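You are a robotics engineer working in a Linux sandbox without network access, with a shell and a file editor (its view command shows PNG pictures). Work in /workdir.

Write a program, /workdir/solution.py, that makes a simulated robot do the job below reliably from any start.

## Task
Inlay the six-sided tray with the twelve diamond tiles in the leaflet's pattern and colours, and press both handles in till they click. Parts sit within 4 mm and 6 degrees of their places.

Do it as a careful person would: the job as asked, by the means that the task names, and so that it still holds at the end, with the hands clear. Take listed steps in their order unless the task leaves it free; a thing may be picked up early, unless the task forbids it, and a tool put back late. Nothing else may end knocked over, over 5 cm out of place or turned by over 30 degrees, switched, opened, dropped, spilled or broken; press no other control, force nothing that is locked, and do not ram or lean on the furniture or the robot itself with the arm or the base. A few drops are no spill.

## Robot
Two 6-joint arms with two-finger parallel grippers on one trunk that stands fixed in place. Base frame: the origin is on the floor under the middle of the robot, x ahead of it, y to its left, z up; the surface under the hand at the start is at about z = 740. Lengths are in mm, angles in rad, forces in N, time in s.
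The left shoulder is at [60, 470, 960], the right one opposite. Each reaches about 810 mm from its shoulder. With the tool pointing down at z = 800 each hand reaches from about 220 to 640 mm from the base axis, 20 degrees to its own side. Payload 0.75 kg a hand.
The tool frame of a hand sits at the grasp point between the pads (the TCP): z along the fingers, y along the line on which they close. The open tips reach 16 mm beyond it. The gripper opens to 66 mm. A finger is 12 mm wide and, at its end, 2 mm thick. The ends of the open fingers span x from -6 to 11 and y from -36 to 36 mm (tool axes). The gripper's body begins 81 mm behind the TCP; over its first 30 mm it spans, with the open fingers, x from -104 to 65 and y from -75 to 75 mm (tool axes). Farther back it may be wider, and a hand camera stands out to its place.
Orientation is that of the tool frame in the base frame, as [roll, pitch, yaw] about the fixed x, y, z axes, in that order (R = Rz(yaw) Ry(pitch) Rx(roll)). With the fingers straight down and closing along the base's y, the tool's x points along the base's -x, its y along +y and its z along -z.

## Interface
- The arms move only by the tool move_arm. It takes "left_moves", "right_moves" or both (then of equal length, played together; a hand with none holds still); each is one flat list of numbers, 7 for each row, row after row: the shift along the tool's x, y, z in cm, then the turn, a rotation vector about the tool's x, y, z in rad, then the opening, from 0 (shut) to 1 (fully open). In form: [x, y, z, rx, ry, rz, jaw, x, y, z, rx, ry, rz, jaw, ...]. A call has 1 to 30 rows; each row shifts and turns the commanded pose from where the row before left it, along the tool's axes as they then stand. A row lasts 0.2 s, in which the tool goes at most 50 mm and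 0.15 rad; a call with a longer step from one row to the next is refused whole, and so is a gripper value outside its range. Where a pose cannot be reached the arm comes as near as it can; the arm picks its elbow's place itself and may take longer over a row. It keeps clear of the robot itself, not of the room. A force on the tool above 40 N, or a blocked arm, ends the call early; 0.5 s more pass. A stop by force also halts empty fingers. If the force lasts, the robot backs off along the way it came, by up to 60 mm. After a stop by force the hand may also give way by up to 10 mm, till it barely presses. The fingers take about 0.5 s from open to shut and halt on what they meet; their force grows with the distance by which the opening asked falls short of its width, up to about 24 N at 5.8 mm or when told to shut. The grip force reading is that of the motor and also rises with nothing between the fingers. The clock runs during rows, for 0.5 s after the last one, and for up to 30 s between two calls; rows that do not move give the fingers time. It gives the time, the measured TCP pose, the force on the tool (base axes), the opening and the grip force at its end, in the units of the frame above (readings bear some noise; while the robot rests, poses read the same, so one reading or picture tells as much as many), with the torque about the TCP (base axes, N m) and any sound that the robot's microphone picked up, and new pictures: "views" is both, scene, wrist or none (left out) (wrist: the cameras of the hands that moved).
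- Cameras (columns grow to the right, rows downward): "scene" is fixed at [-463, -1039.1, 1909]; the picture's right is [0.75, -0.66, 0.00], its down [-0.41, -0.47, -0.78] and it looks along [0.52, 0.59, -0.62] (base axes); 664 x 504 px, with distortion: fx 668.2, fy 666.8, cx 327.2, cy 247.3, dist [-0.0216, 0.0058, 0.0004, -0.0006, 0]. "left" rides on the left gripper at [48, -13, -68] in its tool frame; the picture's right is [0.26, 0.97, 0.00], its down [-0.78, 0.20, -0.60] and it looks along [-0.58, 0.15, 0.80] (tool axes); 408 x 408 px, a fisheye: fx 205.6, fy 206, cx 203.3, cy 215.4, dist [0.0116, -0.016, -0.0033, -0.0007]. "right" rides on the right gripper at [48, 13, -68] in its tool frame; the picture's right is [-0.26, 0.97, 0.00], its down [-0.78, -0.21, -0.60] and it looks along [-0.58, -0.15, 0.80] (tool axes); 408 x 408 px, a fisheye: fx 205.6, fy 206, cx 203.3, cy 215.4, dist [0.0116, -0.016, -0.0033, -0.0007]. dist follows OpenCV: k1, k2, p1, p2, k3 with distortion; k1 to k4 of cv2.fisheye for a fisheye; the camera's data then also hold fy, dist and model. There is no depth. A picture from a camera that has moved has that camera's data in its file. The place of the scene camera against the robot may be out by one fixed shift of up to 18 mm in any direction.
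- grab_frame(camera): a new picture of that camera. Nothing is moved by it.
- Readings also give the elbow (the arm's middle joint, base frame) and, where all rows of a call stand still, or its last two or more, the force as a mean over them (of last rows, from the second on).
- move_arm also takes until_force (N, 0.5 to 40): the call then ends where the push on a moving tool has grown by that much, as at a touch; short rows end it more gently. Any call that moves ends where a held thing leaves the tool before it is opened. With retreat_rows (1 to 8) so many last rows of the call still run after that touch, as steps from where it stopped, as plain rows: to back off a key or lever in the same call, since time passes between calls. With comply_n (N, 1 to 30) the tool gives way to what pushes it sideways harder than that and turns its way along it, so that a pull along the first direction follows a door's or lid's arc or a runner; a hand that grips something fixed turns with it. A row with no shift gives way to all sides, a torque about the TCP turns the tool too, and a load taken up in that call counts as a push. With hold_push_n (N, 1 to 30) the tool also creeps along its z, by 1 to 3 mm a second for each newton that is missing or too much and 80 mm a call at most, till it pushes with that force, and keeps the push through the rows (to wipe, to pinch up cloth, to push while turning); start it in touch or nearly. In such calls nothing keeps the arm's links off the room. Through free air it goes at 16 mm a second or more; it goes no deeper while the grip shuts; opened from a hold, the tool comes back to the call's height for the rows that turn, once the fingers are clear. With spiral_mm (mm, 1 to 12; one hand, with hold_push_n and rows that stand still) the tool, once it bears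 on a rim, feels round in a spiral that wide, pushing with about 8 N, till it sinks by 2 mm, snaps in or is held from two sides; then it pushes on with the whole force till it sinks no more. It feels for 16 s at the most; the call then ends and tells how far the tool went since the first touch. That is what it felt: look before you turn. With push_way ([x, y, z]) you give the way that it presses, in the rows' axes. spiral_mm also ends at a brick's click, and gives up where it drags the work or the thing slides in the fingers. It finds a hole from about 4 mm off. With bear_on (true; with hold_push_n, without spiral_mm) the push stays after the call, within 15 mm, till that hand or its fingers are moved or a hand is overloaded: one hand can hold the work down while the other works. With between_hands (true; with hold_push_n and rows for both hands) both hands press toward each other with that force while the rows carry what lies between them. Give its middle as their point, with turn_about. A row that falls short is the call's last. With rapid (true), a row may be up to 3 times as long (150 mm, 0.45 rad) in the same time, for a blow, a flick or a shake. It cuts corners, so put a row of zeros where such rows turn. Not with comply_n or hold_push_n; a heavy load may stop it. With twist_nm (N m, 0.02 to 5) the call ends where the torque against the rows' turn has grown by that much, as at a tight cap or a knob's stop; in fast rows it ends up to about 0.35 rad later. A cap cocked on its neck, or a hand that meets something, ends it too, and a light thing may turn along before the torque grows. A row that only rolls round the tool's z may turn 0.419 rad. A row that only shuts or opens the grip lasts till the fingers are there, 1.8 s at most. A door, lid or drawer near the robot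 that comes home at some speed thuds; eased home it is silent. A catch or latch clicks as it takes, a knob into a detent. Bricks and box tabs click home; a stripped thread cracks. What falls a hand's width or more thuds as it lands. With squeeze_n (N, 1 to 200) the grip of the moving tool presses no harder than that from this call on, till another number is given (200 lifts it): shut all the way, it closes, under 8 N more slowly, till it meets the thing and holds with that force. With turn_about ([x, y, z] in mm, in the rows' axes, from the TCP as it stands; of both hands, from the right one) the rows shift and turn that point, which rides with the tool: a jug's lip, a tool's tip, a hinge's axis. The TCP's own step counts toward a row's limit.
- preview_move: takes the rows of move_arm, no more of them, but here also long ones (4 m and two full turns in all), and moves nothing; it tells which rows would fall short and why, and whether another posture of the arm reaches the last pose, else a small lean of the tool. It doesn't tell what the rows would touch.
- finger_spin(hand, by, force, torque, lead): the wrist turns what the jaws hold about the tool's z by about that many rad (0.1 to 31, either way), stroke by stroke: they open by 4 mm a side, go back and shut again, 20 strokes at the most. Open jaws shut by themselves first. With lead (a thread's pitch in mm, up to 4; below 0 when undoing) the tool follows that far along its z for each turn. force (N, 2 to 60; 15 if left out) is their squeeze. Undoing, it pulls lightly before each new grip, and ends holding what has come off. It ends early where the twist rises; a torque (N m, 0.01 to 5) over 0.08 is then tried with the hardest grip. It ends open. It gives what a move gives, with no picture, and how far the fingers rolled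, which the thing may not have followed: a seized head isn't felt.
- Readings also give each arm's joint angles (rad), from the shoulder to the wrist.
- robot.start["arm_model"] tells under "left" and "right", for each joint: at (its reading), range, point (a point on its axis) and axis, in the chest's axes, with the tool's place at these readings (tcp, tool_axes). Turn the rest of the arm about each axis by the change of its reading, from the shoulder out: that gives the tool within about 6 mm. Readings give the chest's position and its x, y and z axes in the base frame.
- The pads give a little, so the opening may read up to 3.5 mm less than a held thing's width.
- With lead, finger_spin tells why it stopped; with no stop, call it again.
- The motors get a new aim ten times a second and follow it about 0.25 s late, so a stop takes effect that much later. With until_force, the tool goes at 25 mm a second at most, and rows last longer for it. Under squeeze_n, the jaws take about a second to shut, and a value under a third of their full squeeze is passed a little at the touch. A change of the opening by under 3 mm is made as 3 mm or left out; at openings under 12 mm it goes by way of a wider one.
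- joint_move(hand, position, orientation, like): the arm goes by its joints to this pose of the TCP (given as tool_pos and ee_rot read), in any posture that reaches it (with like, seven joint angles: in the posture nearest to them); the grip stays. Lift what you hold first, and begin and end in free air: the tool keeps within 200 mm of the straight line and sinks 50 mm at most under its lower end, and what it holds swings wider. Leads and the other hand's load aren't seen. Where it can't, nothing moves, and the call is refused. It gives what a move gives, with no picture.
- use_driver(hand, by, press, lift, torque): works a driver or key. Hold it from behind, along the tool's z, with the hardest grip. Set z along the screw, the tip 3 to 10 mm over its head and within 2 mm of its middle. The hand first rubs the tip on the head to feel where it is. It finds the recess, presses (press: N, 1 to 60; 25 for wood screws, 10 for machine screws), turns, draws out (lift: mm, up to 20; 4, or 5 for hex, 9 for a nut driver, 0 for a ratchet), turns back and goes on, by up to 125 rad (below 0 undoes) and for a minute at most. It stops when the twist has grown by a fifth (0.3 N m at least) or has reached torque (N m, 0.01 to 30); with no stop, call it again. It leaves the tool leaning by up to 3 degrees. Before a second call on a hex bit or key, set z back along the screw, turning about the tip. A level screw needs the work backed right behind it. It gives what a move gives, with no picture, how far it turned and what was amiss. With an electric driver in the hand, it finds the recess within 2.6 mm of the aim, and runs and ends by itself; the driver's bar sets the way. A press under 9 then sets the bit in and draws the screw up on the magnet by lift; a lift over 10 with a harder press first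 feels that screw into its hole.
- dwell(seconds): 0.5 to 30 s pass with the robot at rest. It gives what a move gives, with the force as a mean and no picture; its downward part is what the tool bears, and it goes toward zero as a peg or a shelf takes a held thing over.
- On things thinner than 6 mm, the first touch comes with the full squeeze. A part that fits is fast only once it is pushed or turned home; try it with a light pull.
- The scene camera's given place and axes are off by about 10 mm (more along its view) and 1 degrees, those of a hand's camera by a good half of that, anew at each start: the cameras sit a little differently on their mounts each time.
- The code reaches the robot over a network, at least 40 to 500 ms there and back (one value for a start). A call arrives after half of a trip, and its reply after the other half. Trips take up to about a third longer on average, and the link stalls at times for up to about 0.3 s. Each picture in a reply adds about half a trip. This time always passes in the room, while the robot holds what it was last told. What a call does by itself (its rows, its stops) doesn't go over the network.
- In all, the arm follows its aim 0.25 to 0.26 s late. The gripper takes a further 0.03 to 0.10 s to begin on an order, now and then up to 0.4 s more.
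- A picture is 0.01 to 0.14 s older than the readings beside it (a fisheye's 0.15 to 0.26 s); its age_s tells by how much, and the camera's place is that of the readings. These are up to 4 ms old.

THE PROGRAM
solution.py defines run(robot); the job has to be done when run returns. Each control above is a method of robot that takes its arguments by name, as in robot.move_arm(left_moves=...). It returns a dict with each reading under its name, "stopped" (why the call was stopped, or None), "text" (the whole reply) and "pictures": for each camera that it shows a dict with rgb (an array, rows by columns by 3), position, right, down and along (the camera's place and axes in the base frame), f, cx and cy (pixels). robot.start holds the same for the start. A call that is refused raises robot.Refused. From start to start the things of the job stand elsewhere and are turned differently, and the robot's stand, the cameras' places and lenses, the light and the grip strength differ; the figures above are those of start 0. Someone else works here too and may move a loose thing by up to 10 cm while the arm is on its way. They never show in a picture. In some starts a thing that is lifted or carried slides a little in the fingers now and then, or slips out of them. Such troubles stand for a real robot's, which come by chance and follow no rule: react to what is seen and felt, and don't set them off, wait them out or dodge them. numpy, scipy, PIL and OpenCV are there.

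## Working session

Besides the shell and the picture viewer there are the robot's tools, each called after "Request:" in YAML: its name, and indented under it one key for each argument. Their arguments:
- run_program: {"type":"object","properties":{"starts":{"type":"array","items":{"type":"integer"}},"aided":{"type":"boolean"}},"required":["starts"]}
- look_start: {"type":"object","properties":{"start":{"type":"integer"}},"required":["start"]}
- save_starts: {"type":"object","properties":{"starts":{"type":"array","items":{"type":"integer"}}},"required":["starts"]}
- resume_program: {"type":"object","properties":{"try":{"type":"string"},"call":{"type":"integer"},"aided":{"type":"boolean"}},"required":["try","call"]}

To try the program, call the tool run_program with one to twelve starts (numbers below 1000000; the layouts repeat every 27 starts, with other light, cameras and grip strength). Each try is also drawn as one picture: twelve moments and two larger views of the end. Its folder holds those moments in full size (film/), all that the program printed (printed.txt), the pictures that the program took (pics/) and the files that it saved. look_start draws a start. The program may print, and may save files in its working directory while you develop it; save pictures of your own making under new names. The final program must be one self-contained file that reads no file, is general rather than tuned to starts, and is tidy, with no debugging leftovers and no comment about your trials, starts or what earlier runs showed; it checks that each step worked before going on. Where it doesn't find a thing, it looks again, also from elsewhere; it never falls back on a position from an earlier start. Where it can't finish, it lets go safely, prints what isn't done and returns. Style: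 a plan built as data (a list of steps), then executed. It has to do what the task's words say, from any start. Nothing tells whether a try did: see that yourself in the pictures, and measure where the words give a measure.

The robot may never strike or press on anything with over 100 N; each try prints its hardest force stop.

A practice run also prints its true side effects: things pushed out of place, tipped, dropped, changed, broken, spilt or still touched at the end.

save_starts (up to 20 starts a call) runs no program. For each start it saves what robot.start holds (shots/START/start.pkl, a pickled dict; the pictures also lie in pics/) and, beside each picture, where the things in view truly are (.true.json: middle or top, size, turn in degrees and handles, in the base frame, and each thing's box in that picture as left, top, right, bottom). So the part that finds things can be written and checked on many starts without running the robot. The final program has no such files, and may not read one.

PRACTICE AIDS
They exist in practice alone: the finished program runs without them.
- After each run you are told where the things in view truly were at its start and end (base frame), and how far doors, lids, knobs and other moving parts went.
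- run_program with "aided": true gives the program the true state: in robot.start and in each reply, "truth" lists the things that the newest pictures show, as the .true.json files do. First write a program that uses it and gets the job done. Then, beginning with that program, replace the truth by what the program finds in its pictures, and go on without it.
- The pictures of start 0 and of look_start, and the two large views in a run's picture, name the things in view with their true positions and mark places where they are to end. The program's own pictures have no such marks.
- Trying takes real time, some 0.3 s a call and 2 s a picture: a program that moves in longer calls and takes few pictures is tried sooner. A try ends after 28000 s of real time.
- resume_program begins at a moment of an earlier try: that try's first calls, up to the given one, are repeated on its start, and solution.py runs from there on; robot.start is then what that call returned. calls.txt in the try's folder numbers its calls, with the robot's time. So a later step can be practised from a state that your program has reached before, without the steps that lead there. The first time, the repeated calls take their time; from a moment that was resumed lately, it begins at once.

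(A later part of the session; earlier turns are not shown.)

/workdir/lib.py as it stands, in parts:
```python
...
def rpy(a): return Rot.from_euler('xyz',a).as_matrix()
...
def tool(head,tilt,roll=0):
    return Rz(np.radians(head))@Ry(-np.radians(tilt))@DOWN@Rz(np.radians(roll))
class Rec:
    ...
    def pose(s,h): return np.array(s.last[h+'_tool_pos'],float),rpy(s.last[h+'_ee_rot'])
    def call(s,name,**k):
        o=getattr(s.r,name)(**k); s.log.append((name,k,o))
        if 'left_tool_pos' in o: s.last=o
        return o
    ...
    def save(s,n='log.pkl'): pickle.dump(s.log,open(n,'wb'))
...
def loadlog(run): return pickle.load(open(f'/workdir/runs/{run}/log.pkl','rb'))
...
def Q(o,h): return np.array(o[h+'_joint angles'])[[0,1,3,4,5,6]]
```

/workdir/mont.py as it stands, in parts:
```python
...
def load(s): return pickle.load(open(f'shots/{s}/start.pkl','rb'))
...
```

Request:
run_program:
  starts: [1]
  aided: true

```text
start 1: the program ran to its end; ended at 39 s after 41 calls; force stops 0; side effects: none; picture: runs/005_start1/film.png
truly, at the start (base frame, mm): cream diamond tile middle [411.0, 244.0, 761.0], turned 55.0 degrees; cream diamond tile middle [626.0, -207.0, 761.0], turned -95.0 degrees; cream diamond tile middle [548.0, 377.0, 761.0], turned -88.0 degrees; cream diamond tile middle [548.0, -327.0, 761.0], turned -93.0 degrees; green diamond tile middle [538.0, -207.0, 761.0], turned -95.0 degrees; green diamond tile middle [626.0, 257.0, 761.0], turned -88.0 degrees; green diamond tile middle [636.0, -327.0, 761.0], turned -93.0 degrees; green diamond tile middle [460.0, 377.0, 761.0], turned -86.0 degrees; blue diamond tile middle [636.0, 377.0, 761.0], turned -88.0 degrees; blue diamond tile middle [418.0, -55.0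, 761.0], turned 86.0 degrees; blue diamond tile middle [538.0, 257.0, 761.0], turned -86.0 degrees; blue diamond tile middle [441.0, -339.0, 761.0], turned -10.0 degrees; brass handle middle [741.0, 282.0, 762.0], turned 125.0 degrees; brass handle middle [708.0, -195.0, 762.0], turned -155.0 degrees; inlay carrying board middle [575.0, 25.0, 753.0], turned -90.0 degrees; six-sided tray middle [595.0, 25.0, 765.0], turned -90.0 degrees
truly, at the end (base frame, mm): cream diamond tile middle [411.0, 244.0, 761.0], turned 55.0 degrees; cream diamond tile middle [626.0, -207.0, 761.0], turned -95.0 degrees; cream diamond tile middle [548.0, 377.0, 761.0], turned -88.0 degrees; cream diamond tile middle [548.0, -327.0, 761.0], turned -93.0 degrees; green diamond tile middle [538.0, -207.0, 761.0], turned -95.0 degrees; green diamond tile middle [626.0, 257.0, 761.0], turned -88.0 degrees; green diamond tile middle [636.0, -327.0, 761.0], turned -93.0 degrees; green diamond tile middle [460.0, 377.0, 761.0], turned -86.0 degrees; blue diamond tile middle [636.0, 377.0, 761.0], turned -88.0 degrees; blue diamond tile middle [418.0, -55.0, 761.0], turned 86.0 degrees; blue diamond tile middle [538.0, 257.0, 761.0], turned -86.0 degrees; blue diamond tile middle [441.0, -339.0, 761.0], turned -10.0 degrees; brass handle middle [741.0, 282.0, 762.0], turned 125.0 degrees; brass handle middle [708.0, -195.0, 762.0], turned -155.0 degrees; inlay carrying board middle [575.0, 25.0, 753.0], turned -90.0 degrees; six-sided tray middle [593.0, 25.0, 765.0], turned -90.0 degrees
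] [-5.1 -5.7  7.3 -2.3  0.3 -2.8]
left t 24.0 err [1.8 4.1 1.5] [ 0.1 -0.   0.1] F [-3.1, 2.9, 0.7] w 66.1 None
    0.02 [-7.2 -6.   5.4 -0.4  2.7 -5.2] [-7.1 -5.7  5.3 -2.3  3.3 -2.8]
left t 25.6 err [-1.   2.4 -1.1] [ 0.3  0.3 -0.1] F [-4.5, 5.5, 0.7] w 0.0 None
left t 28.6 err [ 3.6 -1.7 10.3] [-0.4 -0.5 -0. ] F [2.7, -2.4, -0.8] w 0.0 stopped in row 10 (left hand): the force on the tool changed by as much as was asked; the commanded pose now lies on the row's line, as far along as the tool got
left t 29.5 err [-0.1  0.  -0.1] [-0.4 -0.5 -0. ] F [2.6, -2.3, -0.4] w 0.0 None
left t 30.5 err [ 6.3  3.  -0.1] [-0.5 -0.8  0.3] F [4.8, -4.9, 1.4] w 0.0 None
[509.9  26.3 780.2] [([741.0, 282.0, 762.0], 125.0), ([708.0, -195.0, 762.0], -155.0), ([575.0, 25.0, 753.0], -90.0), ([595.0, 25.0, 765.0], -90.0)]
left t 31.4 err [ 7.7  5.4 -0.2] [-0.4 -0.9  0.5] F [5.6, -3.7, 1.2] w 0.0 None
[501.3  28.7 780.1] [([741.0, 282.0, 762.0], 125.0), ([708.0, -195.0, 762.0], -155.0), ([575.0, 25.0, 753.0], -90.0), ([594.0, 25.0, 765.0], -90.0)]
left t 32.4 err [11.1  7.1 -0.4] [-0.6 -1.1  0.8] F [7.3, -5.0, 0.6] w 0.0 None
[494.7  30.4 779.9] [([741.0, 282.0, 762.0], 125.0), ([708.0, -195.0, 762.0], -155.0), ([575.0, 25.0, 753.0], -90.0), ([594.0, 25.0, 765.0], -90.0)]
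left t 33.4 err [19.4  9.   1.6] [-1.1 -1.8  1.4] F [12.7, -9.3, -1.9] w 0.0 None
[493.   32.3 781.9] [([741.0, 282.0, 762.0], 125.0), ([708.0, -195.0, 762.0], -155.0), ([575.0, 25.0, 753.0], -90.0), ([594.0, 25.0, 765.0], -90.0)]
left t 34.4 err [26.2 11.3  5.8] [-1.6 -2.2  1.8] F [16.6, -10.9, -2.1] w 0.0 None
[489.8  34.6 786.1] [([741.0, 282.0, 762.0], 125.0), ([708.0, -195.0, 762.0], -155.0), ([575.0, 25.0, 753.0], -90.0), ([594.0, 25.0, 765.0], -90.0)]
left t 35.5 err [21.4  8.3 11.6] [-1.4 -2.1  1.1] F [4.9, -1.4, 7.1] w 0.0 None
[475.   31.6 791.9] [([741.0, 282.0, 762.0], 125.0), ([708.0, -195.0, 762.0], -155.0), ([575.0, 25.0, 753.0], -90.0), ([593.0, 25.0, 765.0], -90.0)]
left t 36.5 err [ 3.2 -0.5  4.1] [-0.5 -0.9 -0.2] F [1.1, -1.8, 0.6] w 0.0 None
[446.8  22.8 784.4] [([741.0, 282.0, 762.0], 125.0), ([708.0, -195.0, 762.0], -155.0), ([575.0, 25.0, 753.0], -90.0), ([593.0, 25.0, 765.0], -90.0)]
left t 37.5 err [ 1.5  4.2 -8.1] [0.3 0.1 0.1] F [3.5, -3.1, -1.8] w 0.0 None
[435.1  27.5 772.2] [([741.0, 282.0, 762.0], 125.0), ([708.0, -195.0, 762.0], -155.0), ([575.0, 25.0, 753.0], -90.0), ([593.0, 25.0, 765.0], -90.0)]
left t 38.6 err [ -5.8   5.1 -12.6] [0.8 0.6 0. ] F [-0.2, 0.8, -2.9] w 0.0 None
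```

```bash
cd /workdir; grep '^    ' runs/005_start1/printed.txt
```

```text
    0.03 [-5.7 -6.1  7.6 -6.4  3.8 -3.7] [-5.1 -5.7  7.3 -6.3  2.3 -2.8]
    0 [ 1.2 23.4 -8.3  9.6  3.8 -3. ] [  0.9  24.3 -10.7  10.7   6.3  -1.8]
    -0.005 [ 5.1 22.4 -8.3  2.1  4.7  1.6] [ 5.9 21.3 -7.7  2.7  4.3 -0.8]
    -0.01 [ 4.3 22.7 -9.5  8.   6.7 -5.2] [  3.9  22.3 -10.7   7.7   7.3  -4.8]
    -0.015 [  7.   22.3 -10.8   2.3   8.4  -1.6] [  6.9  22.3 -10.7   2.7   7.3  -2.8]
    -0.02 [  4.7  23.6 -11.1   7.4   8.2   0.2] [  4.9  25.3 -13.7   7.7  10.3   0.2]
    -0.025 [  4.6  22.7 -11.9   5.6  10.3  -1.4] [  4.9  23.3 -11.7   3.7  10.3   0.2]
    -0.03 [  6.   24.6 -14.8   2.6  10.6   1. ] [  5.9  25.3 -16.7   1.7  11.3   1.2]
    -0.035 [  3.4  26.  -16.4   4.5  13.7  -0.9] [  2.9  26.3 -16.7   6.7  13.3  -1.8]
    -0.04 [  6.4  26.3 -15.7   4.1  10.   -3.1] [  5.9  26.3 -15.7   2.7  11.3  -2.8]
    -0.035 [ 1.3 20.7 -7.6 -0.9  1.5 -7.4] [ 0.9 21.3 -7.7 -2.3  1.3 -5.8]
    -0.03 [-3.5 14.7 -0.5 -3.3  1.7 -2.1] [-4.1 14.3 -2.7 -1.3  3.3 -3.8]
    -0.025 [-5.9  9.6  0.3 -1.7  7.6 -4.5] [-6.1  9.3 -0.7  0.7  8.3 -4.8]
    -0.02 [-6.2  4.5 -0.2  1.2  9.9 -7.3] [-5.1  4.3 -1.7  0.7 12.3 -6.8]
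    -0.015 [-5.8 -0.5  3.9  1.7  5.  -7. ] [-7.1 -0.7  2.3  0.7  7.3 -7.8]
    -0.01 [-6.5 -4.3  6.7 -0.9  5.6 -7.7] [-7.1 -5.7  7.3 -2.3  5.3 -7.8]
    -0.005 [-4.8 -3.1  4.6 -4.5  3.  -6.5] [-5.1 -1.7  3.3 -5.3  4.3 -3.8]
    0 [-5.  -6.1  5.9 -6.   4.4 -4.4] [-4.1 -4.7  4.3 -5.3  4.3 -3.8]
    0.005 [-7.8 -3.3  3.7  2.4  6.1 -7.7] [-8.1 -2.7  2.3  1.7  6.3 -6.8]
    0.01 [-6.9 -6.1  7.7  0.1  2.2 -7. ] [-7.1 -4.7  4.3 -1.3  4.3 -4.8]
    0.01 [-6.8 -5.6  6.9 -0.5  2.5 -5.6] [-7.1 -4.7  4.3 -1.3  4.3 -4.8]
    0.01 [-6.5 -5.3  5.9 -0.6  3.1 -5.2] [-6.1 -4.7  2.3 -1.3  4.3 -4.8]
    0.012 [-6.4 -6.6  6.9 -1.   1.6 -6.2] [-6.1 -4.7  4.3 -1.3  2.3 -3.8]
    0.014 [-6.2 -4.5  4.  -1.5  4.6 -3.2] [-6.1 -4.7  4.3 -2.3  2.3 -3.8]
    0.016 [-6.  -6.5  6.1 -1.3  0.8 -4.6] [-6.1 -6.7  6.3 -4.3  0.3 -2.8]
    0.018 [-5.  -6.3  7.7 -2.2  0.1 -2.7] [-5.1 -5.7  7.3 -2.3  0.3 -2.8]
    0.02 [-7.2 -6.   5.4 -0.4  2.7 -5.2] [-7.1 -5.7  5.3 -2.3  3.3 -2.8]
```

```bash
cd /workdir; cat > solution.py <<'E'
import sys,os
sys.path.insert(0,'/workdir')
def run(robot):
    from lib import Rec,tool,np,Kin,Q
    r=Rec(robot); h='left'; K=Kin(robot.start['arm_model'][h])
    r.go(h,[625,500,850],tool(0,0),jaw=0)
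    r.go(h,[625,500,790],tool(0,0))
    r.go(h,[625,500,735],tool(0,0),step=5,until_force=8,views='wrist')
    p,R=r.pose(h); r.cmd[h]=(p,tool(0,0))
    for i in range(8):
        o=r.go(h,r.cmd[h][0]+[-10,0,-2],r.cmd[h][1],step=5)
        print(r.pose(h)[0],[(t['centre'],t['yaw']) for t in o['truth'] if 'board' in t['name']])
        if o['stopped']: break
    r.call('grab_frame',camera='left')
    r.go(h,r.cmd[h][0]+[60,0,60],r.cmd[h][1],views='both')
    r.save()
E
```

```text
(no output)
```

Request:
run_program:
  starts: [7]
  aided: true

```text
start 7: the program ran to its end; ended at 21 s after 13 calls; force stops 0; side effects: none; picture: runs/006_start7/film.png
truly, at the start (base frame, mm): cream diamond tile middle [300.0, 357.0, 761.0], turned -86.0 degrees; cream diamond tile middle [502.0, -91.0, 761.0], turned 16.0 degrees; cream diamond tile middle [398.0, 477.0, 761.0], turned -88.0 degrees; cream diamond tile middle [488.0, -310.0, 759.0], turned 161.0 degrees; green diamond tile middle [388.0, -107.0, 761.0], turned -95.0 degrees; green diamond tile middle [497.0, 335.0, 761.0], turned -54.0 degrees; green diamond tile middle [479.0, -201.0, 761.0], turned 90.0 degrees; green diamond tile middle [273.0, 485.0, 761.0], turned -106.0 degrees; blue diamond tile middle [530.0, 565.0, 757.0], turned 3.0 degrees; blue diamond tile middle [300.0, -107.0, 761.0], turned -93.0 degrees; blue diamond tile middle [388.0, 357.0, 761.0], turned -86.0 degrees; blue diamond tile middle [315.0, -309.0, 760.0], turned 162.0 degrees; brass handle middle [594.0, 388.0, 762.0], turned 151.0 degrees; brass handle middle [616.0, -241.0, 754.0], turned -7.0 degrees; six-sided tray middle [445.0, 125.0, 765.0], turned -90.0 degrees; inlay carrying board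 middle [425.0, 125.0, 753.0], turned -90.0 degrees
truly, at the end (base frame, mm): cream diamond tile middle [264.0, 343.0, 761.0], turned -83.0 degrees; cream diamond tile middle [489.0, -93.0, 761.0], turned 20.0 degrees; cream diamond tile middle [355.0, 468.0, 761.0], turned -85.0 degrees; cream diamond tile middle [489.0, -316.0, 757.0], turned 157.0 degrees; green diamond tile middle [377.0, -116.0, 761.0], turned -91.0 degrees; green diamond tile middle [461.0, 331.0, 761.0], turned -51.0 degrees; green diamond tile middle [472.0, -204.0, 761.0], turned 94.0 degrees; green diamond tile middle [231.0, 469.0, 761.0], turned -102.0 degrees; blue diamond tile middle [498.0, 576.0, 754.0], turned -28.0 degrees; blue diamond tile middle [289.0, -121.0, 761.0], turned -89.0 degrees; blue diamond tile middle [351.0, 347.0, 761.0], turned -83.0 degrees; blue diamond tile middle [316.0, -326.0, 757.0], turned 157.0 degrees; brass handle middle [555.0, 389.0, 762.0], turned 152.0 degrees; brass handle middle [612.0, -238.0, 754.0], turned -5.0 degrees; six-sided tray middle [420.0, 119.0, 765.0], turned -87.0 degrees; inlay carrying board middle [399.0, 118.0, 753.0], turned -87.0 degrees
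left t 3.5 err [-4.6 -4.2 -4.5] [-0.6  0.9  0.5] F [-5.7, -0.8, 0.9] w 0.0 None
left t 4.7 err [-0.1 -5.1  1.2] [-0.9  0.1  0.3] F [0.9, 0.0, 1.1] w 0.0 None
left t 7.3 err [-0.3 -4.9 21.3] [-0.9  0.3  0.3] F [2.7, -0.2, 1.7] w 0.0 stopped in row 10 (left hand): the force on the tool changed by as much as was asked; the commanded pose now lies on the row's line, as far along as the tool got
left t 8.8 err [ 3.  -0.4  2.1] [-0.9  0.3  0.2] F [8.5, 0.5, 2.4] w 0.0 None
[617.7 494.7 756.4] [([425.0, 125.0, 753.0], -90.0)]
left t 10.2 err [ 7.2 -0.8  4.4] [-0.9 -0.7  0.2] F [13.2, 0.9, -0.2] w 0.0 None
[611.9 494.3 756.7] [([425.0, 125.0, 753.0], -90.0)]
left t 11.6 err [11.7 -0.3  7.1] [-0.8 -1.7  0.2] F [18.1, 1.1, -0.1] w 0.0 None
[606.4 494.8 757.4] [([422.0, 125.0, 753.0], -90.0)]
left t 13.0 err [13.6  0.7 10. ] [-0.7 -2.3  0.2] F [18.7, 0.7, 0.5] w 0.0 None
[598.3 495.8 758.3] [([418.0, 124.0, 753.0], -89.0)]
left t 14.4 err [15.   1.6 12.6] [-0.7 -2.5  0.3] F [16.2, 0.6, 3.0] w 0.0 None
[589.7 496.7 758.9] [([413.0, 124.0, 753.0], -89.0)]
left t 15.8 err [16.4  1.1 14.6] [-0.7 -2.8  0.3] F [17.9, 1.4, 1.9] w 0.0 None
[581.1 496.2 758.9] [([409.0, 122.0, 753.0], -88.0)]
left t 17.2 err [18.7  0.9 16.9] [-0.6 -3.1  0.2] F [17.8, 1.1, 2.5] w 0.0 None
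[573.4 496.  759.2] [([405.0, 120.0, 753.0], -87.0)]
left t 18.6 err [20.5  0.6 18.8] [-0.7 -3.4  0.2] F [16.9, 2.2, 4.2] w 0.0 None
[565.2 495.7 759.1] [([400.0, 118.0, 753.0], -87.0)]
left t 20.4 err [-2.4  2.   3.2] [-1.1  0.7  0. ] F [-5.0, 0.1, 1.0] w 0.0 None
```

```bash
mkdir -p /workdir/src; cd /workdir; cat > src/a_geom.py <<'E'
"""Inlay the six-sided tray with twelve diamond tiles and press both handles in."""
import itertools
import math

import cv2
import numpy as np
from scipy.spatial.transform import Rotation

# ---------------------------------------------------------------- poses

HANDS = ("left", "right")
SIDE = {"left": 1.0, "right": -1.0}
UP = np.array([0.0, 0.0, 1.0])
DEG = math.pi / 180


def unit(v):
    v = np.asarray(v, float)
    return v / (np.linalg.norm(v, axis=-1, keepdims=True) + 1e-12)


def rot(v):
    return cv2.Rodrigues(np.array(v, float))[0]


def rotvec(R):
    return Rotation.from_matrix(R).as_rotvec()


def rot_y(a):
    c, s = math.cos(a), math.sin(a)
    return np.array([[c, 0, s], [0, 1, 0], [-s, 0, c]])


def rot_z(a):
    c, s = math.cos(a), math.sin(a)
    return np.array([[c, -s, 0], [s, c, 0], [0, 0, 1]])


def pose(p=(0, 0, 0), R=None):
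    T = np.eye(4)
    T[:3, 3] = p
    if R is not None:
        T[:3, :3] = R
    return T


def flat_pose(x, y, z, yaw):
    return pose((x, y, z), rot_z(yaw))


def inv(T):
    return pose(-T[:3, :3].T @ T[:3, 3], T[:3, :3].T)


def apply(T, points):
    return np.asarray(points, float) @ T[:3, :3].T + T[:3, 3]


def shifted(T, d):
    return pose(T[:3, 3] + d, T[:3, :3])


def nudged(T, d):
    """T shifted by d[:3] and turned about its own origin by d[3:], both in base axes."""
    return pose(T[:3, 3] + d[:3], rot(d[3:]) @ T[:3, :3])


def offset(T, T0):
    """The nudge that takes T0 to T."""
    return np.r_[T[:3, 3] - T0[:3, 3], rotvec(T[:3, :3] @ T0[:3, :3].T)]


def yaw_of(T):
    return math.atan2(T[1, 0], T[0, 0])


def wrap(a, period=2 * math.pi):
    return (a + period / 2) % period - period / 2


def tool_axes(heading, lean):
    """Fingers down, leant so that they point along the heading, closing across it."""
    return rot_z(heading) @ rot_y(math.pi - lean)

E
cat > src/b_kin.py <<'E'

# ---------------------------------------------------------------- arm

UPPER_ARM = np.array([60.0, 0.0, 300.0])
FOREARM, HAND_LENGTH = 300.0, 199.7
JOINT_LOW = np.array([-3.05, -1.81, 0.20, -3.05, -1.83, -3.05])
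JOINT_HIGH = np.array([3.05, 1.2217, 3.10, 3.05, 2.19, 3.05])


def shoulder(hand):
    return np.array([60.0, 470.0 * SIDE[hand], 960.0])


def forward(hand, q, frames=False):
    """Pose of the TCP; with frames also the joints' axes and a point on each."""
    R0 = rot_z(q[0])
    R2 = R0 @ rot_y(q[1] + q[2])
    R3 = R2 @ rot_z(q[3])
    R = R3 @ rot_y(q[4]) @ rot_z(q[5])
    base = shoulder(hand)
    elbow = base + R0 @ rot_y(q[1]) @ UPPER_ARM
    wrist = elbow + FOREARM * R2[:, 2]
    T = pose(wrist + HAND_LENGTH * R[:, 2], R)
    if not frames:
        return T
    axes = np.array([UP, R0[:, 1], R0[:, 1], R2[:, 2], R3[:, 1], R[:, 2]])
    return T, axes, np.array([base, base, elbow, wrist, wrist, wrist])


def jacobian(hand, q, point=None):
    T, axes, points = forward(hand, q, True)
    point = T[:3, 3] if point is None else point
    return np.vstack([np.cross(axes, point - points).T, axes.T])


def inverse(hand, T):
    """Joint angles with the elbow up and the wrist bent down, or None beyond the arm's length."""
    w = T[:3, 3] - HAND_LENGTH * T[:3, 2] - shoulder(hand)
    out, upper = math.hypot(w[0], w[1]), float(np.hypot(UPPER_ARM[0], UPPER_ARM[2]))
    span = math.hypot(out, w[2])
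    if not 80 < span < upper + FOREARM:
        return None
    bend = math.acos((span ** 2 - upper ** 2 - FOREARM ** 2) / (2 * upper * FOREARM))
    first = math.atan2(out, w[2]) - math.atan2(FOREARM * math.sin(bend), upper + FOREARM * math.cos(bend))
    crook, waist = math.atan2(UPPER_ARM[0], UPPER_ARM[2]), math.atan2(w[1], w[0])
    M = (rot_z(waist) @ rot_y(first + bend)).T @ T[:3, :3]
    return np.array([waist, first - crook, bend + crook, math.atan2(M[1, 2], M[0, 2]),
                     math.acos(max(-1.0, min(1.0, M[2, 2]))), math.atan2(M[2, 1], -M[2, 0])])


def joint_room(q):
    """How far (rad) a posture is from the joints' ends, a stretched elbow and a straight wrist."""
    if q is None:
        return -1.0
    return float(min((q - JOINT_LOW).min(), (JOINT_HIGH - q).min(), (q[2] - 0.3) * 0.6, (q[4] - 0.15) * 0.6))

E
cat > build.sh <<'E'
#!/bin/sh
cd /workdir; cat src/*.py > core.py
E
chmod +x build.sh; ./build.sh; python3 - <<'E'
from core import *
from lib import loadlog,Q,rpy
for n,k,o in loadlog('004_start9')[::6]:
  if 'left_tool_pos' in o:
    for h in HANDS:
        q=Q(o,h)*([-1,1,1,-1,1,-1] if h=='left' else 1); T=forward(h,q)
        print(h,(T[:3,3]-o[h+'_tool_pos']).round(1),(rotvec(T[:3,:3]@rpy(o[h+'_ee_rot']).T)/DEG).round(2),np.abs(inverse(h,T)-q).max().round(6),end='  ')
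    print()
a=56.5
sl=[('c',1.5*a,0),('c',1.5*a,180),('b',1.5*a,60),('b',1.5*a,-120),('g',1.5*a,-60),('g',1.5*a,120),('c',49,90),('c',49,-90),('b',49,-30),('b',49,150),('g',49,30),('g',49,-150)]
ax={'c':90,'b':-30,'g':30}
print('        '+' '.join(f'{c}{"o" if r>50 else "i"}{t:<5}' for c,r,t in sl))
for tx,ty in [(445,125),(450,75),(495,75),(495,25),(495,-75),(545,25),(545,-75),(550,75)]:
    row=[]
    for c,r,t in sl:
        p=np.array([tx+r*math.cos(t*DEG),ty+r*math.sin(t*DEG),774]); s=''
        for h in HANDS:
            best=99
            for hd in (30,-30,150,-150):
                for lean in range(0,50,2):
                    R=tool_axes((ax[c]+hd)*DEG,lean*DEG)
                    if joint_room(inverse(h,pose(p-16*R[:,2],R)))>0.06: best=min(best,lean);break
            s+=f'{best:2d}/' if best<99 else '--/'
        row.append(s[:-1]+'  ')
    print(f'{tx},{ty:4d}',' '.join(row))
E
```

```text
left [ 0.2 -0.1 -0.8] [ 0.14  0.05 -0.07] 0.0  right [0.3 0.6 0.1] [-0.03  0.06  0.15] 0.0  
left [-0.1 -0.5  0.1] [ 0.12  0.01 -0.15] 0.0  right [0.3 0.5 0.2] [-0.06  0.02  0.14] 0.0  
left [ 0.6  0.2 -0.4] [0.06 0.06 0.05] 0.0  right [0.6 0.9 0.3] [ 0.03 -0.05  0.14] 0.0  
left [ 0.2 -0.1 -0. ] [ 0.07  0.05 -0.  ] 0.0  right [ 0.3  0.7 -0.2] [-0.06  0.02  0.14] 0.0  
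left [ 0.1 -0.4 -0.4] [-0.04 -0.01  0.02] 0.0  right [ 0.3  0.8 -0.2] [-0.06  0.02  0.14] 0.0  
left [ 0.4 -0.3 -0. ] [-0.03 -0.02 -0.06] 0.0  right [ 0.3  0.8 -0.2] [0.05 0.02 0.14] 0.0  
left [ 0.6 -0.3 -0.1] [-0.05 -0.04  0.01] 0.0  right [0.2 0.8 0.2] [0.1  0.1  0.08] 0.0  
        co0     co180   bo60    bo-120  go-60   go120   ci90    ci-90   bi-30   bi150   gi30    gi-150 
445, 125  0/--    0/20    0/--    0/16    2/22    0/--    0/--    0/20    0/--    0/--    0/--    0/20  
450,  75  6/42    0/ 8    0/--    0/ 0   18/12    0/34    0/34    0/10    2/--    0/--    0/38    0/ 8  
495,  75 18/--    0/14    0/--    4/ 8   34/22    0/44    0/48    8/18   12/--    0/--    4/--    0/16  
495,  25 28/40    0/ 4    4/--   16/ 0   --/12    0/28    0/30   18/ 8   22/36    0/32   16/34    8/ 6  
495, -75 --/18   14/ 0   22/34   44/ 0   --/ 0    8/ 4   18/ 8   48/ 0   --/ 4   16/ 0   --/12   --/ 0  
545,  25 48/--    2/12   16/--   26/ 6   --/24    0/40   10/44   30/18   36/--    4/--   32/--   22/14  
545, -75 --/34   24/ 0   36/--   --/ 0   --/ 8   22/14   30/18   --/ 0   --/18   26/ 6   --/24   --/ 0  
550,  75 36/--    0/24    8/--   16/24   --/38    0/--    2/--   20/32   26/--    0/--   18/--    8/28  
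```

```bash
cd /workdir; cat > solution.py <<'E'
import sys,os
sys.path.insert(0,'/workdir')
def run(robot):
    from lib import Rec,np,Q
    import core as c, pickle
    r=Rec(robot); rng=np.random.default_rng(1); DEG=c.DEG
    tray=[t for t in robot.start['truth'] if 'tray' in t['name']][0]['centre']
    SG={'left':np.array([-1,1,1,-1,1,-1]),'right':np.ones(6)}
    data=[]
    for h in c.HANDS:
        s=c.SIDE[h]
        T=c.pose([380,330*s,950],c.tool_axes(-20*s*DEG,0))
        o=r.call('joint_move',hand=h,position=list(T[:3,3]),orientation=list(c.Rotation.from_matrix(T[:3,:3]).as_euler('xyz')))
        r.cmd[h]=(T[:3,3],T[:3,:3]); print(o['text'][:300])
    for h in c.HANDS:
        s=c.SIDE[h]; n=0
        def go(T,tag,**k):
            o=r.go(h,T[:3,3],T[:3,:3],hold=2,**k); data.append((h,tag,c.inverse(h,T),Q(o,h)*SG[h],c.inverse(h,c.pose(*r.pose(h))),o['pictures'].get(h),o[h+'_width']))
        for j in [1,.75,.5,.25,0]:
            go(c.pose([tray[0]-60,tray[1]+s*260,830],c.tool_axes(-10*s*DEG,-10*DEG)),'jaw',jaw=j,views='wrist')
        r.jaw[h]=1.
        while n<20:
            p=np.array(tray)+[rng.uniform(-110,70),s*rng.uniform(-70,140),rng.uniform(55,170)]
            T=c.pose(p,c.tool_axes(s*rng.uniform(-130,70)*DEG,rng.uniform(-12,32)*DEG)@c.rot([rng.uniform(-.2,.2),0,0]))
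            q=c.inverse(h,T)
            if c.joint_room(q)<0.08: continue
            if np.linalg.norm(c.rotvec(T[:3,:3]@r.cmd[h][1].T))>2.6: continue
            n+=1
            go(T,'far',views='wrist')
            d=0.04*rng.choice([-1,1],6); d[2]=-d[1]
            go(c.forward(h,q+d),'a'); go(T,'b',views='wrist' if n%4==0 else 'none')
            go(c.forward(h,q-d),'a'); go(T,'b',views='wrist' if n%4==0 else 'none')
        go(c.pose([380,330*s,950],c.tool_axes(-20*s*DEG,0)),'park')
    pickle.dump(data,open('data.pkl','wb')); r.save()
E
```

```text
(no output)
```

Request:
run_program:
  starts: [20,6,13]
  aided: true

```text
start 20: the program ran to its end; ended at 415 s after 214 calls; force stops 0; side effects: none; picture: runs/007_start20/film.png
truly, at the start (base frame, mm): cream diamond tile middle [350.0, 257.0, 761.0], turned -86.0 degrees; cream diamond tile middle [560.0, -173.0, 761.0], turned -90.0 degrees; cream diamond tile middle [448.0, 377.0, 761.0], turned -88.0 degrees; cream diamond tile middle [448.0, -327.0, 761.0], turned -93.0 degrees; green diamond tile middle [438.0, -207.0, 761.0], turned -95.0 degrees; green diamond tile middle [522.0, 421.0, 761.0], turned 94.0 degrees; green diamond tile middle [576.0, -400.0, 761.0], turned 3.0 degrees; green diamond tile middle [339.0, 380.0, 761.0], turned 7.0 degrees; blue diamond tile middle [633.0, 446.0, 761.0], turned 18.0 degrees; blue diamond tile middle [350.0, -207.0, 761.0], turned -93.0 degrees; blue diamond tile middle [438.0, 257.0, 761.0], turned -86.0 degrees; blue diamond tile middle [333.0, -364.0, 761.0], turned -100.0 degrees; brass handle middle [715.0, 317.0, 747.0], turned -10.0 degrees; brass handle middle [610.0, -305.0, 781.0], turned 0.0 degrees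; six-sided tray middle [495.0, 25.0, 765.0], turned -90.0 degrees; inlay carrying board middle [475.0, 25.0, 753.0], turned -90.0 degrees
truly, at the end (base frame, mm): cream diamond tile middle [350.0, 257.0, 761.0], turned -86.0 degrees; cream diamond tile middle [560.0, -173.0, 761.0], turned -90.0 degrees; cream diamond tile middle [448.0, 377.0, 761.0], turned -88.0 degrees; cream diamond tile middle [448.0, -327.0, 761.0], turned -93.0 degrees; green diamond tile middle [438.0, -207.0, 761.0], turned -95.0 degrees; green diamond tile middle [522.0, 421.0, 761.0], turned 94.0 degrees; green diamond tile middle [576.0, -400.0, 761.0], turned 3.0 degrees; green diamond tile middle [339.0, 380.0, 761.0], turned 7.0 degrees; blue diamond tile middle [633.0, 446.0, 761.0], turned 18.0 degrees; blue diamond tile middle [350.0, -207.0, 761.0], turned -93.0 degrees; blue diamond tile middle [438.0, 257.0, 761.0], turned -86.0 degrees; blue diamond tile middle [333.0, -364.0, 761.0], turned -100.0 degrees; brass handle middle [715.0, 317.0, 747.0], turned -10.0 degrees; brass handle middle [610.0, -305.0, 781.0], turned 0.0 degrees; six-sided tray middle [495.0, 25.0, 765.0], turned -90.0 degrees; inlay carrying board middle [475.0, 25.0, 753.0], turned -90.0 degrees
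60.1 err [ -4.7  -0.3 -24.3] [-2.2  1.5  0.4] F [4.2, 8.0, -0.8] w 65.6 None
right t 361.6 err [ -3.   -0.6 -24.6] [-2.1  1.7  0.1] F [3.9, 7.3, -0.5] w 65.6 None
right t 363.1 err [ -2.4  -1.8 -11. ] [-1.2  0.7  0.3] F [-3.6, -6.9, -0.8] w 65.6 None
right t 364.8 err [ -1.2  -3.  -21.8] [-2.   1.2 -0.3] F [4.5, 6.1, 0.3] w 65.6 None
right t 366.5 err [ -3.2  -2.6 -22.6] [-2.2  2.1  0.4] F [0.5, 1.0, -0.2] w 65.6 None
right t 368.1 err [ -4.4  -1.8 -10.6] [-1.2  0.9 -0. ] F [-4.5, -6.0, -0.7] w 65.6 None
right t 369.8 err [ -4.8  -1.9 -10.8] [-1.3  0.9  0.1] F [-3.3, -5.6, -0.8] w 65.6 None
right t 371.3 err [ -2.6  -1.1 -23.1] [-1.8  1.6  0.2] F [3.9, 5.4, -0.8] w 65.6 None
right t 375.6 err [ -6.   -4.1 -23.9] [-2.4  1.8  0.2] F [-1.9, -1.1, -1.3] w 65.6 None
right t 377.3 err [ -2.3  -3.  -23.5] [-2.1  1.6 -0. ] F [4.0, 5.2, -1.5] w 65.6 None
right t 378.9 err [ -4.1  -4.9 -13.3] [-1.2  1.   0.2] F [-3.6, -5.1, -0.3] w 65.6 None
right t 380.4 err [ -5.   -4.8 -12.1] [-1.2  1.   0.5] F [-2.5, -5.5, -0.4] w 65.6 None
right t 381.9 err [ -3.5  -3.2 -23.9] [-2.   1.1 -0.3] F [3.0, 4.3, -0.1] w 65.6 None
right t 384.1 err [ -4.3  -2.8 -22.4] [-1.6  1.7 -0.1] F [3.7, 3.4, -0.8] w 65.6 None
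right t 385.8 err [ -7.6  -2.5 -13.4] [-1.4  1.3  0. ] F [-3.4, -3.4, 1.1] w 65.6 None
right t 387.2 err [ -3.2  -2.  -23.3] [-1.6  1.8 -0.1] F [2.7, 2.8, -1.1] w 65.6 None
right t 388.8 err [ -3.1  -1.4 -21.4] [-1.5  1.5  0.1] F [3.0, 2.2, -1.5] w 65.6 None
right t 390.3 err [ -5.4  -2.7 -12.3] [-1.4  1.4  0.4] F [-2.2, -3.5, 1.2] w 65.6 None
right t 393.7 err [ -4.7  -0.3 -13.9] [-1.3  1.5  0.7] F [-5.1, -5.3, -0.7] w 65.6 None
right t 395.3 err [ -4.5  -2.8 -13.7] [-1.1  1.5 -0.1] F [-6.8, -4.8, -0.1] w 65.6 None
right t 396.8 err [ -4.8  -1.4 -27.6] [-1.7  2.3  0.2] F [4.8, 4.7, -0.6] w 65.6 None
right t 398.5 err [ -2.8  -1.3 -28. ] [-1.8  2.1  0.1] F [5.8, 5.4, 0.5] w 65.6 None
right t 400.0 err [ -3.2  -1.9 -12.8] [-0.8  1.2 -0.2] F [-3.6, -3.9, -0.9] w 65.6 None
right t 404.4 err [ -2.4  -1.3 -17.3] [-1.8  1.3 -0.1] F [2.9, 3.6, -1.1] w 65.6 None
right t 406.1 err [ -3.5  -4.5 -10.6] [-1.   1.4 -0.1] F [-3.5, -2.8, 0.4] w 65.6 None
right t 407.8 err [ -2.1  -1.  -16.9] [-1.5  1.3  0.7] F [3.7, 3.5, -0.8] w 65.6 None
right t 409.5 err [ -2.3  -0.2 -17.1] [-1.8  1.2  0.5] F [3.8, 2.2, -0.9] w 65.6 None
right t 411.0 err [-4.  -2.7 -9.7] [-0.9  1.3 -0.2] F [-2.8, -2.7, -0.2] w 65.6 None
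right t 415.0 err [-1.   0.7 -7.1] [-0.6  1.1  0.5] F [3.5, 0.6, -0.4] w 65.6 None

start 6: the program ran to its end; ended at 338 s after 214 calls; force stops 0; side effects: none; picture: runs/007_start6/film.png
truly, at the start (base frame, mm): cream diamond tile middle [323.0, 179.0, 761.0], turned 96.0 degrees; cream diamond tile middle [415.0, -364.0, 761.0], turned 3.0 degrees; cream diamond tile middle [455.0, 353.0, 761.0], turned -104.0 degrees; cream diamond tile middle [456.0, -461.0, 760.0], turned -94.0 degrees; green diamond tile middle [438.0, -257.0, 761.0], turned -95.0 degrees; green diamond tile middle [526.0, 207.0, 761.0], turned -88.0 degrees; green diamond tile middle [578.0, -460.0, 759.0], turned 124.0 degrees; green diamond tile middle [327.0, 302.0, 761.0], turned 152.0 degrees; blue diamond tile middle [536.0, 327.0, 761.0], turned -88.0 degrees; blue diamond tile middle [328.0, -243.0, 761.0], turned -140.0 degrees; blue diamond tile middle [438.0, 207.0, 761.0], turned -86.0 degrees; blue diamond tile middle [348.0, -464.0, 758.0], turned -117.0 degrees; brass handle middle [711.0, 374.0, 747.0], turned -12.0 degrees; brass handle middle [619.0, -269.0, 762.0], turned -78.0 degrees; six-sided tray middle [495.0, -25.0, 765.0], turned -90.0 degrees; inlay carrying board middle [475.0, -25.0, 753.0], turned -90.0 degrees
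truly, at the end (base frame, mm): cream diamond tile middle [323.0, 179.0, 761.0], turned 96.0 degrees; cream diamond tile middle [415.0, -364.0, 761.0], turned 3.0 degrees; cream diamond tile middle [455.0, 353.0, 761.0], turned -104.0 degrees; cream diamond tile middle [456.0, -461.0, 760.0], turned -94.0 degrees; green diamond tile middle [438.0, -257.0, 761.0], turned -95.0 degrees; green diamond tile middle [526.0, 207.0, 761.0], turned -88.0 degrees; green diamond tile middle [578.0, -460.0, 759.0], turned 124.0 degrees; green diamond tile middle [327.0, 302.0, 761.0], turned 152.0 degrees; blue diamond tile middle [536.0, 327.0, 761.0], turned -88.0 degrees; blue diamond tile middle [328.0, -243.0, 761.0], turned -140.0 degrees; blue diamond tile middle [438.0, 207.0, 761.0], turned -86.0 degrees; blue diamond tile middle [348.0, -464.0, 758.0], turned -117.0 degrees; brass handle middle [711.0, 374.0, 747.0], turned -12.0 degrees; brass handle middle [619.0, -269.0, 762.0], turned -78.0 degrees; six-sided tray middle [495.0, -25.0, 765.0], turned -90.0 degrees; inlay carrying board middle [475.0, -25.0, 753.0], turned -90.0 degrees

right t 294.9 err [ -4.4  -1.5 -16.8] [-1.2  1.6 -0. ] F [3.5, 3.1, -1.1] w 65.9 None
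right t 296.1 err [ -4.6  -0.5 -17.5] [-1.4  1.7 -0. ] F [2.6, 2.7, -0.9] w 65.9 None
right t 297.2 err [-4.2 -4.  -9.2] [-0.9  0.9 -0.1] F [-1.7, -1.9, -0.6] w 65.9 None
right t 300.6 err [-0.8 -5.  -9.7] [-1.2  1.   0.1] F [-3.0, -4.7, -0.3] w 65.9 None
right t 301.8 err [ -4.   -2.5 -10.2] [-1.2  1.   0.1] F [-2.2, -3.0, 1.3] w 65.9 None
right t 303.0 err [ -2.8  -4.  -22.5] [-1.4  1.7 -0.6] F [4.1, 4.7, -0.5] w 65.9 None
right t 304.2 err [ -2.4  -3.1 -22.2] [-1.7  1.6 -0.4] F [3.3, 2.9, -0.7] w 65.9 None
right t 305.5 err [-1.5 -3.2 -9.3] [-1.1  0.7  0.2] F [-3.1, -4.2, 0.6] w 65.9 None
right t 309.5 err [ -4.3  -0.7 -12.6] [-1.2  0.8  0.2] F [-4.0, -5.0, -0.4] w 65.9 None
right t 310.8 err [ -1.7  -2.8 -12.8] [-1.6  0.9  0. ] F [-3.4, -5.5, -0.6] w 65.9 None
right t 311.9 err [ -1.6  -4.1 -27.7] [-2.2  1.8 -0.5] F [4.0, 6.6, 0.0] w 65.9 None
right t 313.1 err [ -2.5  -2.7 -27.3] [-2.   2.  -0.3] F [0.7, 1.2, -1.2] w 65.9 None
right t 314.3 err [ -1.   -3.4 -12.7] [-1.6  1.   0.4] F [-3.2, -3.3, 0.7] w 65.9 None
right t 316.9 err [ -3.2  -2.7 -14.6] [-1.2  1.3 -0.4] F [2.8, 2.5, -0.5] w 65.9 None
right t 318.1 err [ -3.9  -3.8 -23.2] [-1.3  1.8 -0.3] F [4.1, 3.1, -2.0] w 65.9 None
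right t 319.3 err [ -4.   -2.8 -10.1] [-1.   1.1  0.2] F [-0.5, -1.5, 0.0] w 65.9 None
right t 320.5 err [ -3.9  -4.5 -11.4] [-1.4  1.2  0.3] F [-3.3, -4.0, 0.4] w 65.9 None
right t 321.6 err [ -5.   -4.9 -24. ] [-1.6  2.  -0.4] F [2.0, 3.4, -1.1] w 65.9 None
right t 324.6 err [  0.2  -4.6 -19.2] [-1.8  1.7  0. ] F [2.9, 3.2, -0.8] w 65.9 None
right t 325.8 err [ -1.1  -2.7 -18.3] [-1.3  1.5 -0.7] F [2.7, 4.3, -0.4] w 65.9 None
right t 327.0 err [-3.1 -4.  -9.3] [-1.4  0.9  0.4] F [-2.8, -2.8, 0.4] w 65.9 None
right t 328.2 err [ -3.5  -3.4 -10.2] [-1.3  1.   0.3] F [-2.1, -2.7, 0.6] w 65.9 None
right t 329.4 err [ -1.3  -2.8 -19.7] [-1.5  1.8 -0.5] F [2.6, 3.2, -1.7] w 65.9 None
right t 331.0 err [ -3.1  -1.9 -10.5] [-1.1  1.  -0.1] F [-3.9, -3.6, -0.7] w 65.9 None
right t 332.2 err [ -0.1   0.3 -20.9] [-1.4  1.8  0.3] F [3.8, 4.1, -0.1] w 65.9 None
right t 333.4 err [ -2.7  -2.4 -11.3] [-1.3  1.2 -0.5] F [-3.7, -3.0, -0.2] w 65.9 None
right t 334.6 err [ -2.3  -2.  -11.5] [-1.   1.3 -0.4] F [-3.8, -2.5, -0.6] w 65.9 None
right t 335.8 err [ -1.   -2.3 -21.2] [-1.7  1.9 -0.2] F [0.6, 0.7, -0.9] w 65.9 None
right t 338.0 err [-1.8  2.1 -8.3] [-0.8  1.3 -0.2] F [2.6, 0.9, -0.8] w 65.9 None

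start 13: the program ran to its end; ended at 350 s after 214 calls; force stops 0; side effects: none; picture: runs/007_start13/film.png
truly, at the start (base frame, mm): cream diamond tile middle [350.0, 307.0, 761.0], turned -86.0 degrees; cream diamond tile middle [558.0, -193.0, 761.0], turned -105.0 degrees; cream diamond tile middle [448.0, 427.0, 761.0], turned -88.0 degrees; cream diamond tile middle [448.0, -277.0, 761.0], turned -93.0 degrees; green diamond tile middle [438.0, -157.0, 761.0], turned -95.0 degrees; green diamond tile middle [541.0, 336.0, 761.0], turned -85.0 degrees; green diamond tile middle [543.0, -357.0, 761.0], turned 97.0 degrees; green diamond tile middle [328.0, 483.0, 761.0], turned -114.0 degrees; blue diamond tile middle [560.0, 489.0, 761.0], turned 89.0 degrees; blue diamond tile middle [350.0, -157.0, 761.0], turned -93.0 degrees; blue diamond tile middle [438.0, 307.0, 761.0], turned -86.0 degrees; blue diamond tile middle [360.0, -277.0, 761.0], turned -95.0 degrees; brass handle middle [659.0, 374.0, 757.0], turned 0.0 degrees; brass handle middle [713.0, -263.0, 747.0], turned 7.0 degrees; six-sided tray middle [495.0, 75.0, 765.0], turned -90.0 degrees; inlay carrying board middle [475.0, 75.0, 753.0], turned -90.0 degrees
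truly, at the end (base frame, mm): cream diamond tile middle [350.0, 307.0, 761.0], turned -86.0 degrees; cream diamond tile middle [558.0, -193.0, 761.0], turned -105.0 degrees; cream diamond tile middle [448.0, 427.0, 761.0], turned -88.0 degrees; cream diamond tile middle [448.0, -277.0, 761.0], turned -93.0 degrees; green diamond tile middle [438.0, -157.0, 761.0], turned -95.0 degrees; green diamond tile middle [541.0, 336.0, 761.0], turned -85.0 degrees; green diamond tile middle [543.0, -357.0, 761.0], turned 97.0 degrees; green diamond tile middle [328.0, 483.0, 761.0], turned -114.0 degrees; blue diamond tile middle [560.0, 489.0, 761.0], turned 89.0 degrees; blue diamond tile middle [350.0, -157.0, 761.0], turned -93.0 degrees; blue diamond tile middle [438.0, 307.0, 761.0], turned -86.0 degrees; blue diamond tile middle [360.0, -277.0, 761.0], turned -95.0 degrees; brass handle middle [659.0, 374.0, 757.0], turned 0.0 degrees; brass handle middle [713.0, -263.0, 747.0], turned 7.0 degrees; six-sided tray middle [495.0, 75.0, 765.0], turned -90.0 degrees; inlay carrying board middle [475.0, 75.0, 753.0], turned -90.0 degrees
right t 302.5 err [ -1.5  -3.7 -11.7] [-1.4  1.2 -0.3] F [-3.7, -5.5, -0.8] w 66.0 None
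right t 303.8 err [ -3.6  -3.9 -11.7] [-1.3  1.3 -0.2] F [-3.7, -4.9, -1.1] w 66.0 None
right t 305.0 err [ -2.3  -1.3 -24.7] [-1.6  1.4  0.4] F [3.7, 6.0, -1.4] w 66.0 None
right t 307.1 err [ -4.4  -5.6 -11.5] [-1.3  1.1  0.3] F [-2.7, -3.5, 0.8] w 66.0 None
right t 308.4 err [ -4.5  -4.7 -25.6] [-2.   0.9  0.6] F [2.9, 7.1, -1.3] w 66.0 None
right t 309.7 err [ -4.1  -3.6 -11.8] [-1.3  1.2 -0.5] F [-4.9, -6.0, 0.0] w 66.0 None
right t 311.0 err [ -2.8  -3.  -12.6] [-1.2  0.9 -0.3] F [-4.0, -6.4, -0.9] w 66.0 None
right t 312.2 err [ -6.8  -5.5 -25.3] [-2.4  1.3  0.2] F [0.3, -1.0, -0.9] w 66.0 None
right t 315.4 err [ -3.   -1.8 -23.3] [-1.8  1.2 -0.2] F [2.5, 3.5, -0.9] w 66.0 None
right t 316.7 err [ -3.4  -5.2 -14.6] [-1.5  1.4 -0.3] F [-3.1, -3.2, 0.4] w 66.0 None
right t 318.0 err [ -0.9  -1.7 -24.5] [-1.6  1.   0.1] F [3.3, 2.8, -0.3] w 66.0 None
right t 319.2 err [ -1.3  -2.7 -23. ] [-1.9  1.2 -0.2] F [2.5, 3.9, -1.0] w 66.0 None
right t 320.5 err [ -4.   -4.  -12.6] [-1.3  1.2 -0.2] F [-2.1, -2.9, 0.6] w 66.0 None
right t 323.0 err [ -4.9  -2.9 -13.1] [-1.1  0.9  0.5] F [-3.7, -3.0, 0.9] w 66.0 None
right t 324.3 err [ -2.5  -3.4 -25.8] [-1.6  1.7  0.2] F [4.4, 3.8, -0.6] w 66.0 None
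right t 325.6 err [ -3.4  -2.9 -12.1] [-1.1  1.4 -0.4] F [-2.9, -3.4, 0.0] w 66.0 None
right t 326.8 err [ -3.3  -4.5 -11.8] [-1.1  1.3 -0.6] F [-2.4, -2.7, 0.6] w 66.0 None
right t 328.1 err [ -3.2  -4.4 -25.4] [-1.8  1.7  0.3] F [3.1, 3.3, -1.5] w 66.0 None
right t 331.9 err [-2.1 -7.4 -9.7] [-1.1  0.8 -0.3] F [-0.9, -4.0, 1.8] w 66.0 None
right t 333.2 err [ -3.4  -2.1 -20. ] [-1.7  1.3  0.2] F [1.8, 3.9, -1.7] w 66.0 None
right t 334.5 err [-4.3 -3.8 -9.4] [-1.3  0.4 -0.4] F [-2.3, -4.2, 0.4] w 66.0 None
right t 335.7 err [-3.9 -4.1 -8.7] [-1.2  0.7 -0.5] F [-3.6, -4.0, 1.4] w 66.0 None
right t 337.0 err [ -2.3  -3.  -18.7] [-1.9  1.3  0.3] F [1.5, 3.5, -0.8] w 66.0 None
right t 341.6 err [ -5.3  -1.4 -14.3] [-1.1  1.3 -0.3] F [-5.5, -4.1, -0.5] w 66.0 None
right t 343.0 err [ -0.   -3.7 -21.7] [-1.3  1.5 -0.1] F [4.1, 3.0, -0.9] w 66.0 None
right t 344.2 err [ -2.7  -0.  -13.8] [-1.4  1.2  0.1] F [-5.3, -3.4, 0.0] w 66.0 None
right t 345.6 err [-0.1  1.7 -4.1] [-1.1  0.3  0.1] F [-3.5, -2.1, 2.0] w 66.0 None
right t 346.9 err [ -1.8  -2.9 -29.5] [-1.9  2.2  0.1] F [6.3, 4.4, -1.7] w 66.0 None
right t 350.0 err [-0.2  0.2 -8.5] [-0.4  0.9  0.7] F [3.3, 1.8, -0.5] w 66.0 None
```

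```bash
cd /workdir; head -12 runs/007_start20/printed.txt | cut -c1-200; python3 - <<'E'
from core import *
import pickle
from lib import loadlog
L=loadlog('007_start20'); print(L[1][1],L[2][1], L[2][2]['right_tool_pos'],L[2][2]['right_ee_rot'], L[2][2]['text'][-300:])
import matplotlib; matplotlib.use('Agg'); import matplotlib.pyplot as plt
fig,ax=plt.subplots(6,6,figsize=(18,11))
for i,(run,h) in enumerate(itertools.product(['007_start20','007_start6','007_start13'],HANDS)):
    D=[d for d in pickle.load(open(f'runs/{run}/data.pkl','rb')) if d[0]==h]
    qc=np.array([d[2] for d in D]); q=np.array([(d[3]+d[4])/2 for d in D]); e=(q-qc)*1000; dq=np.r_[np.zeros((1,6)),np.diff(qc,axis=0)]
    reach=np.array([np.hypot(*(forward(h,a)[:2,3]-shoulder(h)[:2])) for a in q])
    for j in range(6):
        m=np.array([d[1] in 'ab' for d in D]); ax[i,j].scatter(reach[m],e[m,j],c=np.sign(dq[m,j]),cmap='coolwarm',s=8); ax[i,j].grid()
plt.tight_layout(); plt.savefig('v/m.png',dpi=80)
E
```

```text
clock: 1.9
left_tool_pos: [378.2, 329.3, 941.6]
left_ee_rot: [3.14, -0.028, 2.791]
left_wrist_force: [2.8, -0.9, -0.3]
left_moment: [-0.02, 0.02, 0.03]
left_width: 66.0
left_grasp_force: 0.1
left_joint angles: [0.417, 0.058, 0.0, 1.906, 0.0, 1.206, 0.065]
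left_elbow: [130.2, 438.9, 1256.1]
right_too
clock: 3.5
left_tool_pos: [378.0, 329.4, 941.4]
{'hand': 'left', 'position': [np.float64(380.0), np.float64(330.0), np.float64(950.0)], 'orientation': [np.float64(3.141592653589793), np.float64(2.220446049250313e-16), np.float64(2.7925268031909276)]} {'hand': 'right', 'position': [np.float64(380.0), np.float64(-330.0), np.float64(950.0)], 'orientation': [np.float64(-3.141592653589793), np.float64(2.220446049250313e-16), np.float64(-2.7925268031909276)]} [379.1, -329.8, 941.7] [3.141, -0.025, -2.798] t_force: [2.9, 1.1, 0.1]
right_moment: [0.0, 0.03, 0.0]
right_width: 66.0
right_grasp_force: 0.1
right_joint angles: [0.414, 0.058, 0.0, 1.906, 0.002, 1.204, 0.068]
right_elbow: [130.0, -439.1, 1256.0]
chest position: [0.0, -0.2, 960.0]
chest axes: [[1.0, 0.0, 0.0], [0.0, 1.0, 0.0], [0.0, 0.0, 1.0]]Traceback (most recent call last):
  File "<stdin>", line 5, in <module>
ModuleNotFoundError: No module named 'matplotlib'
```

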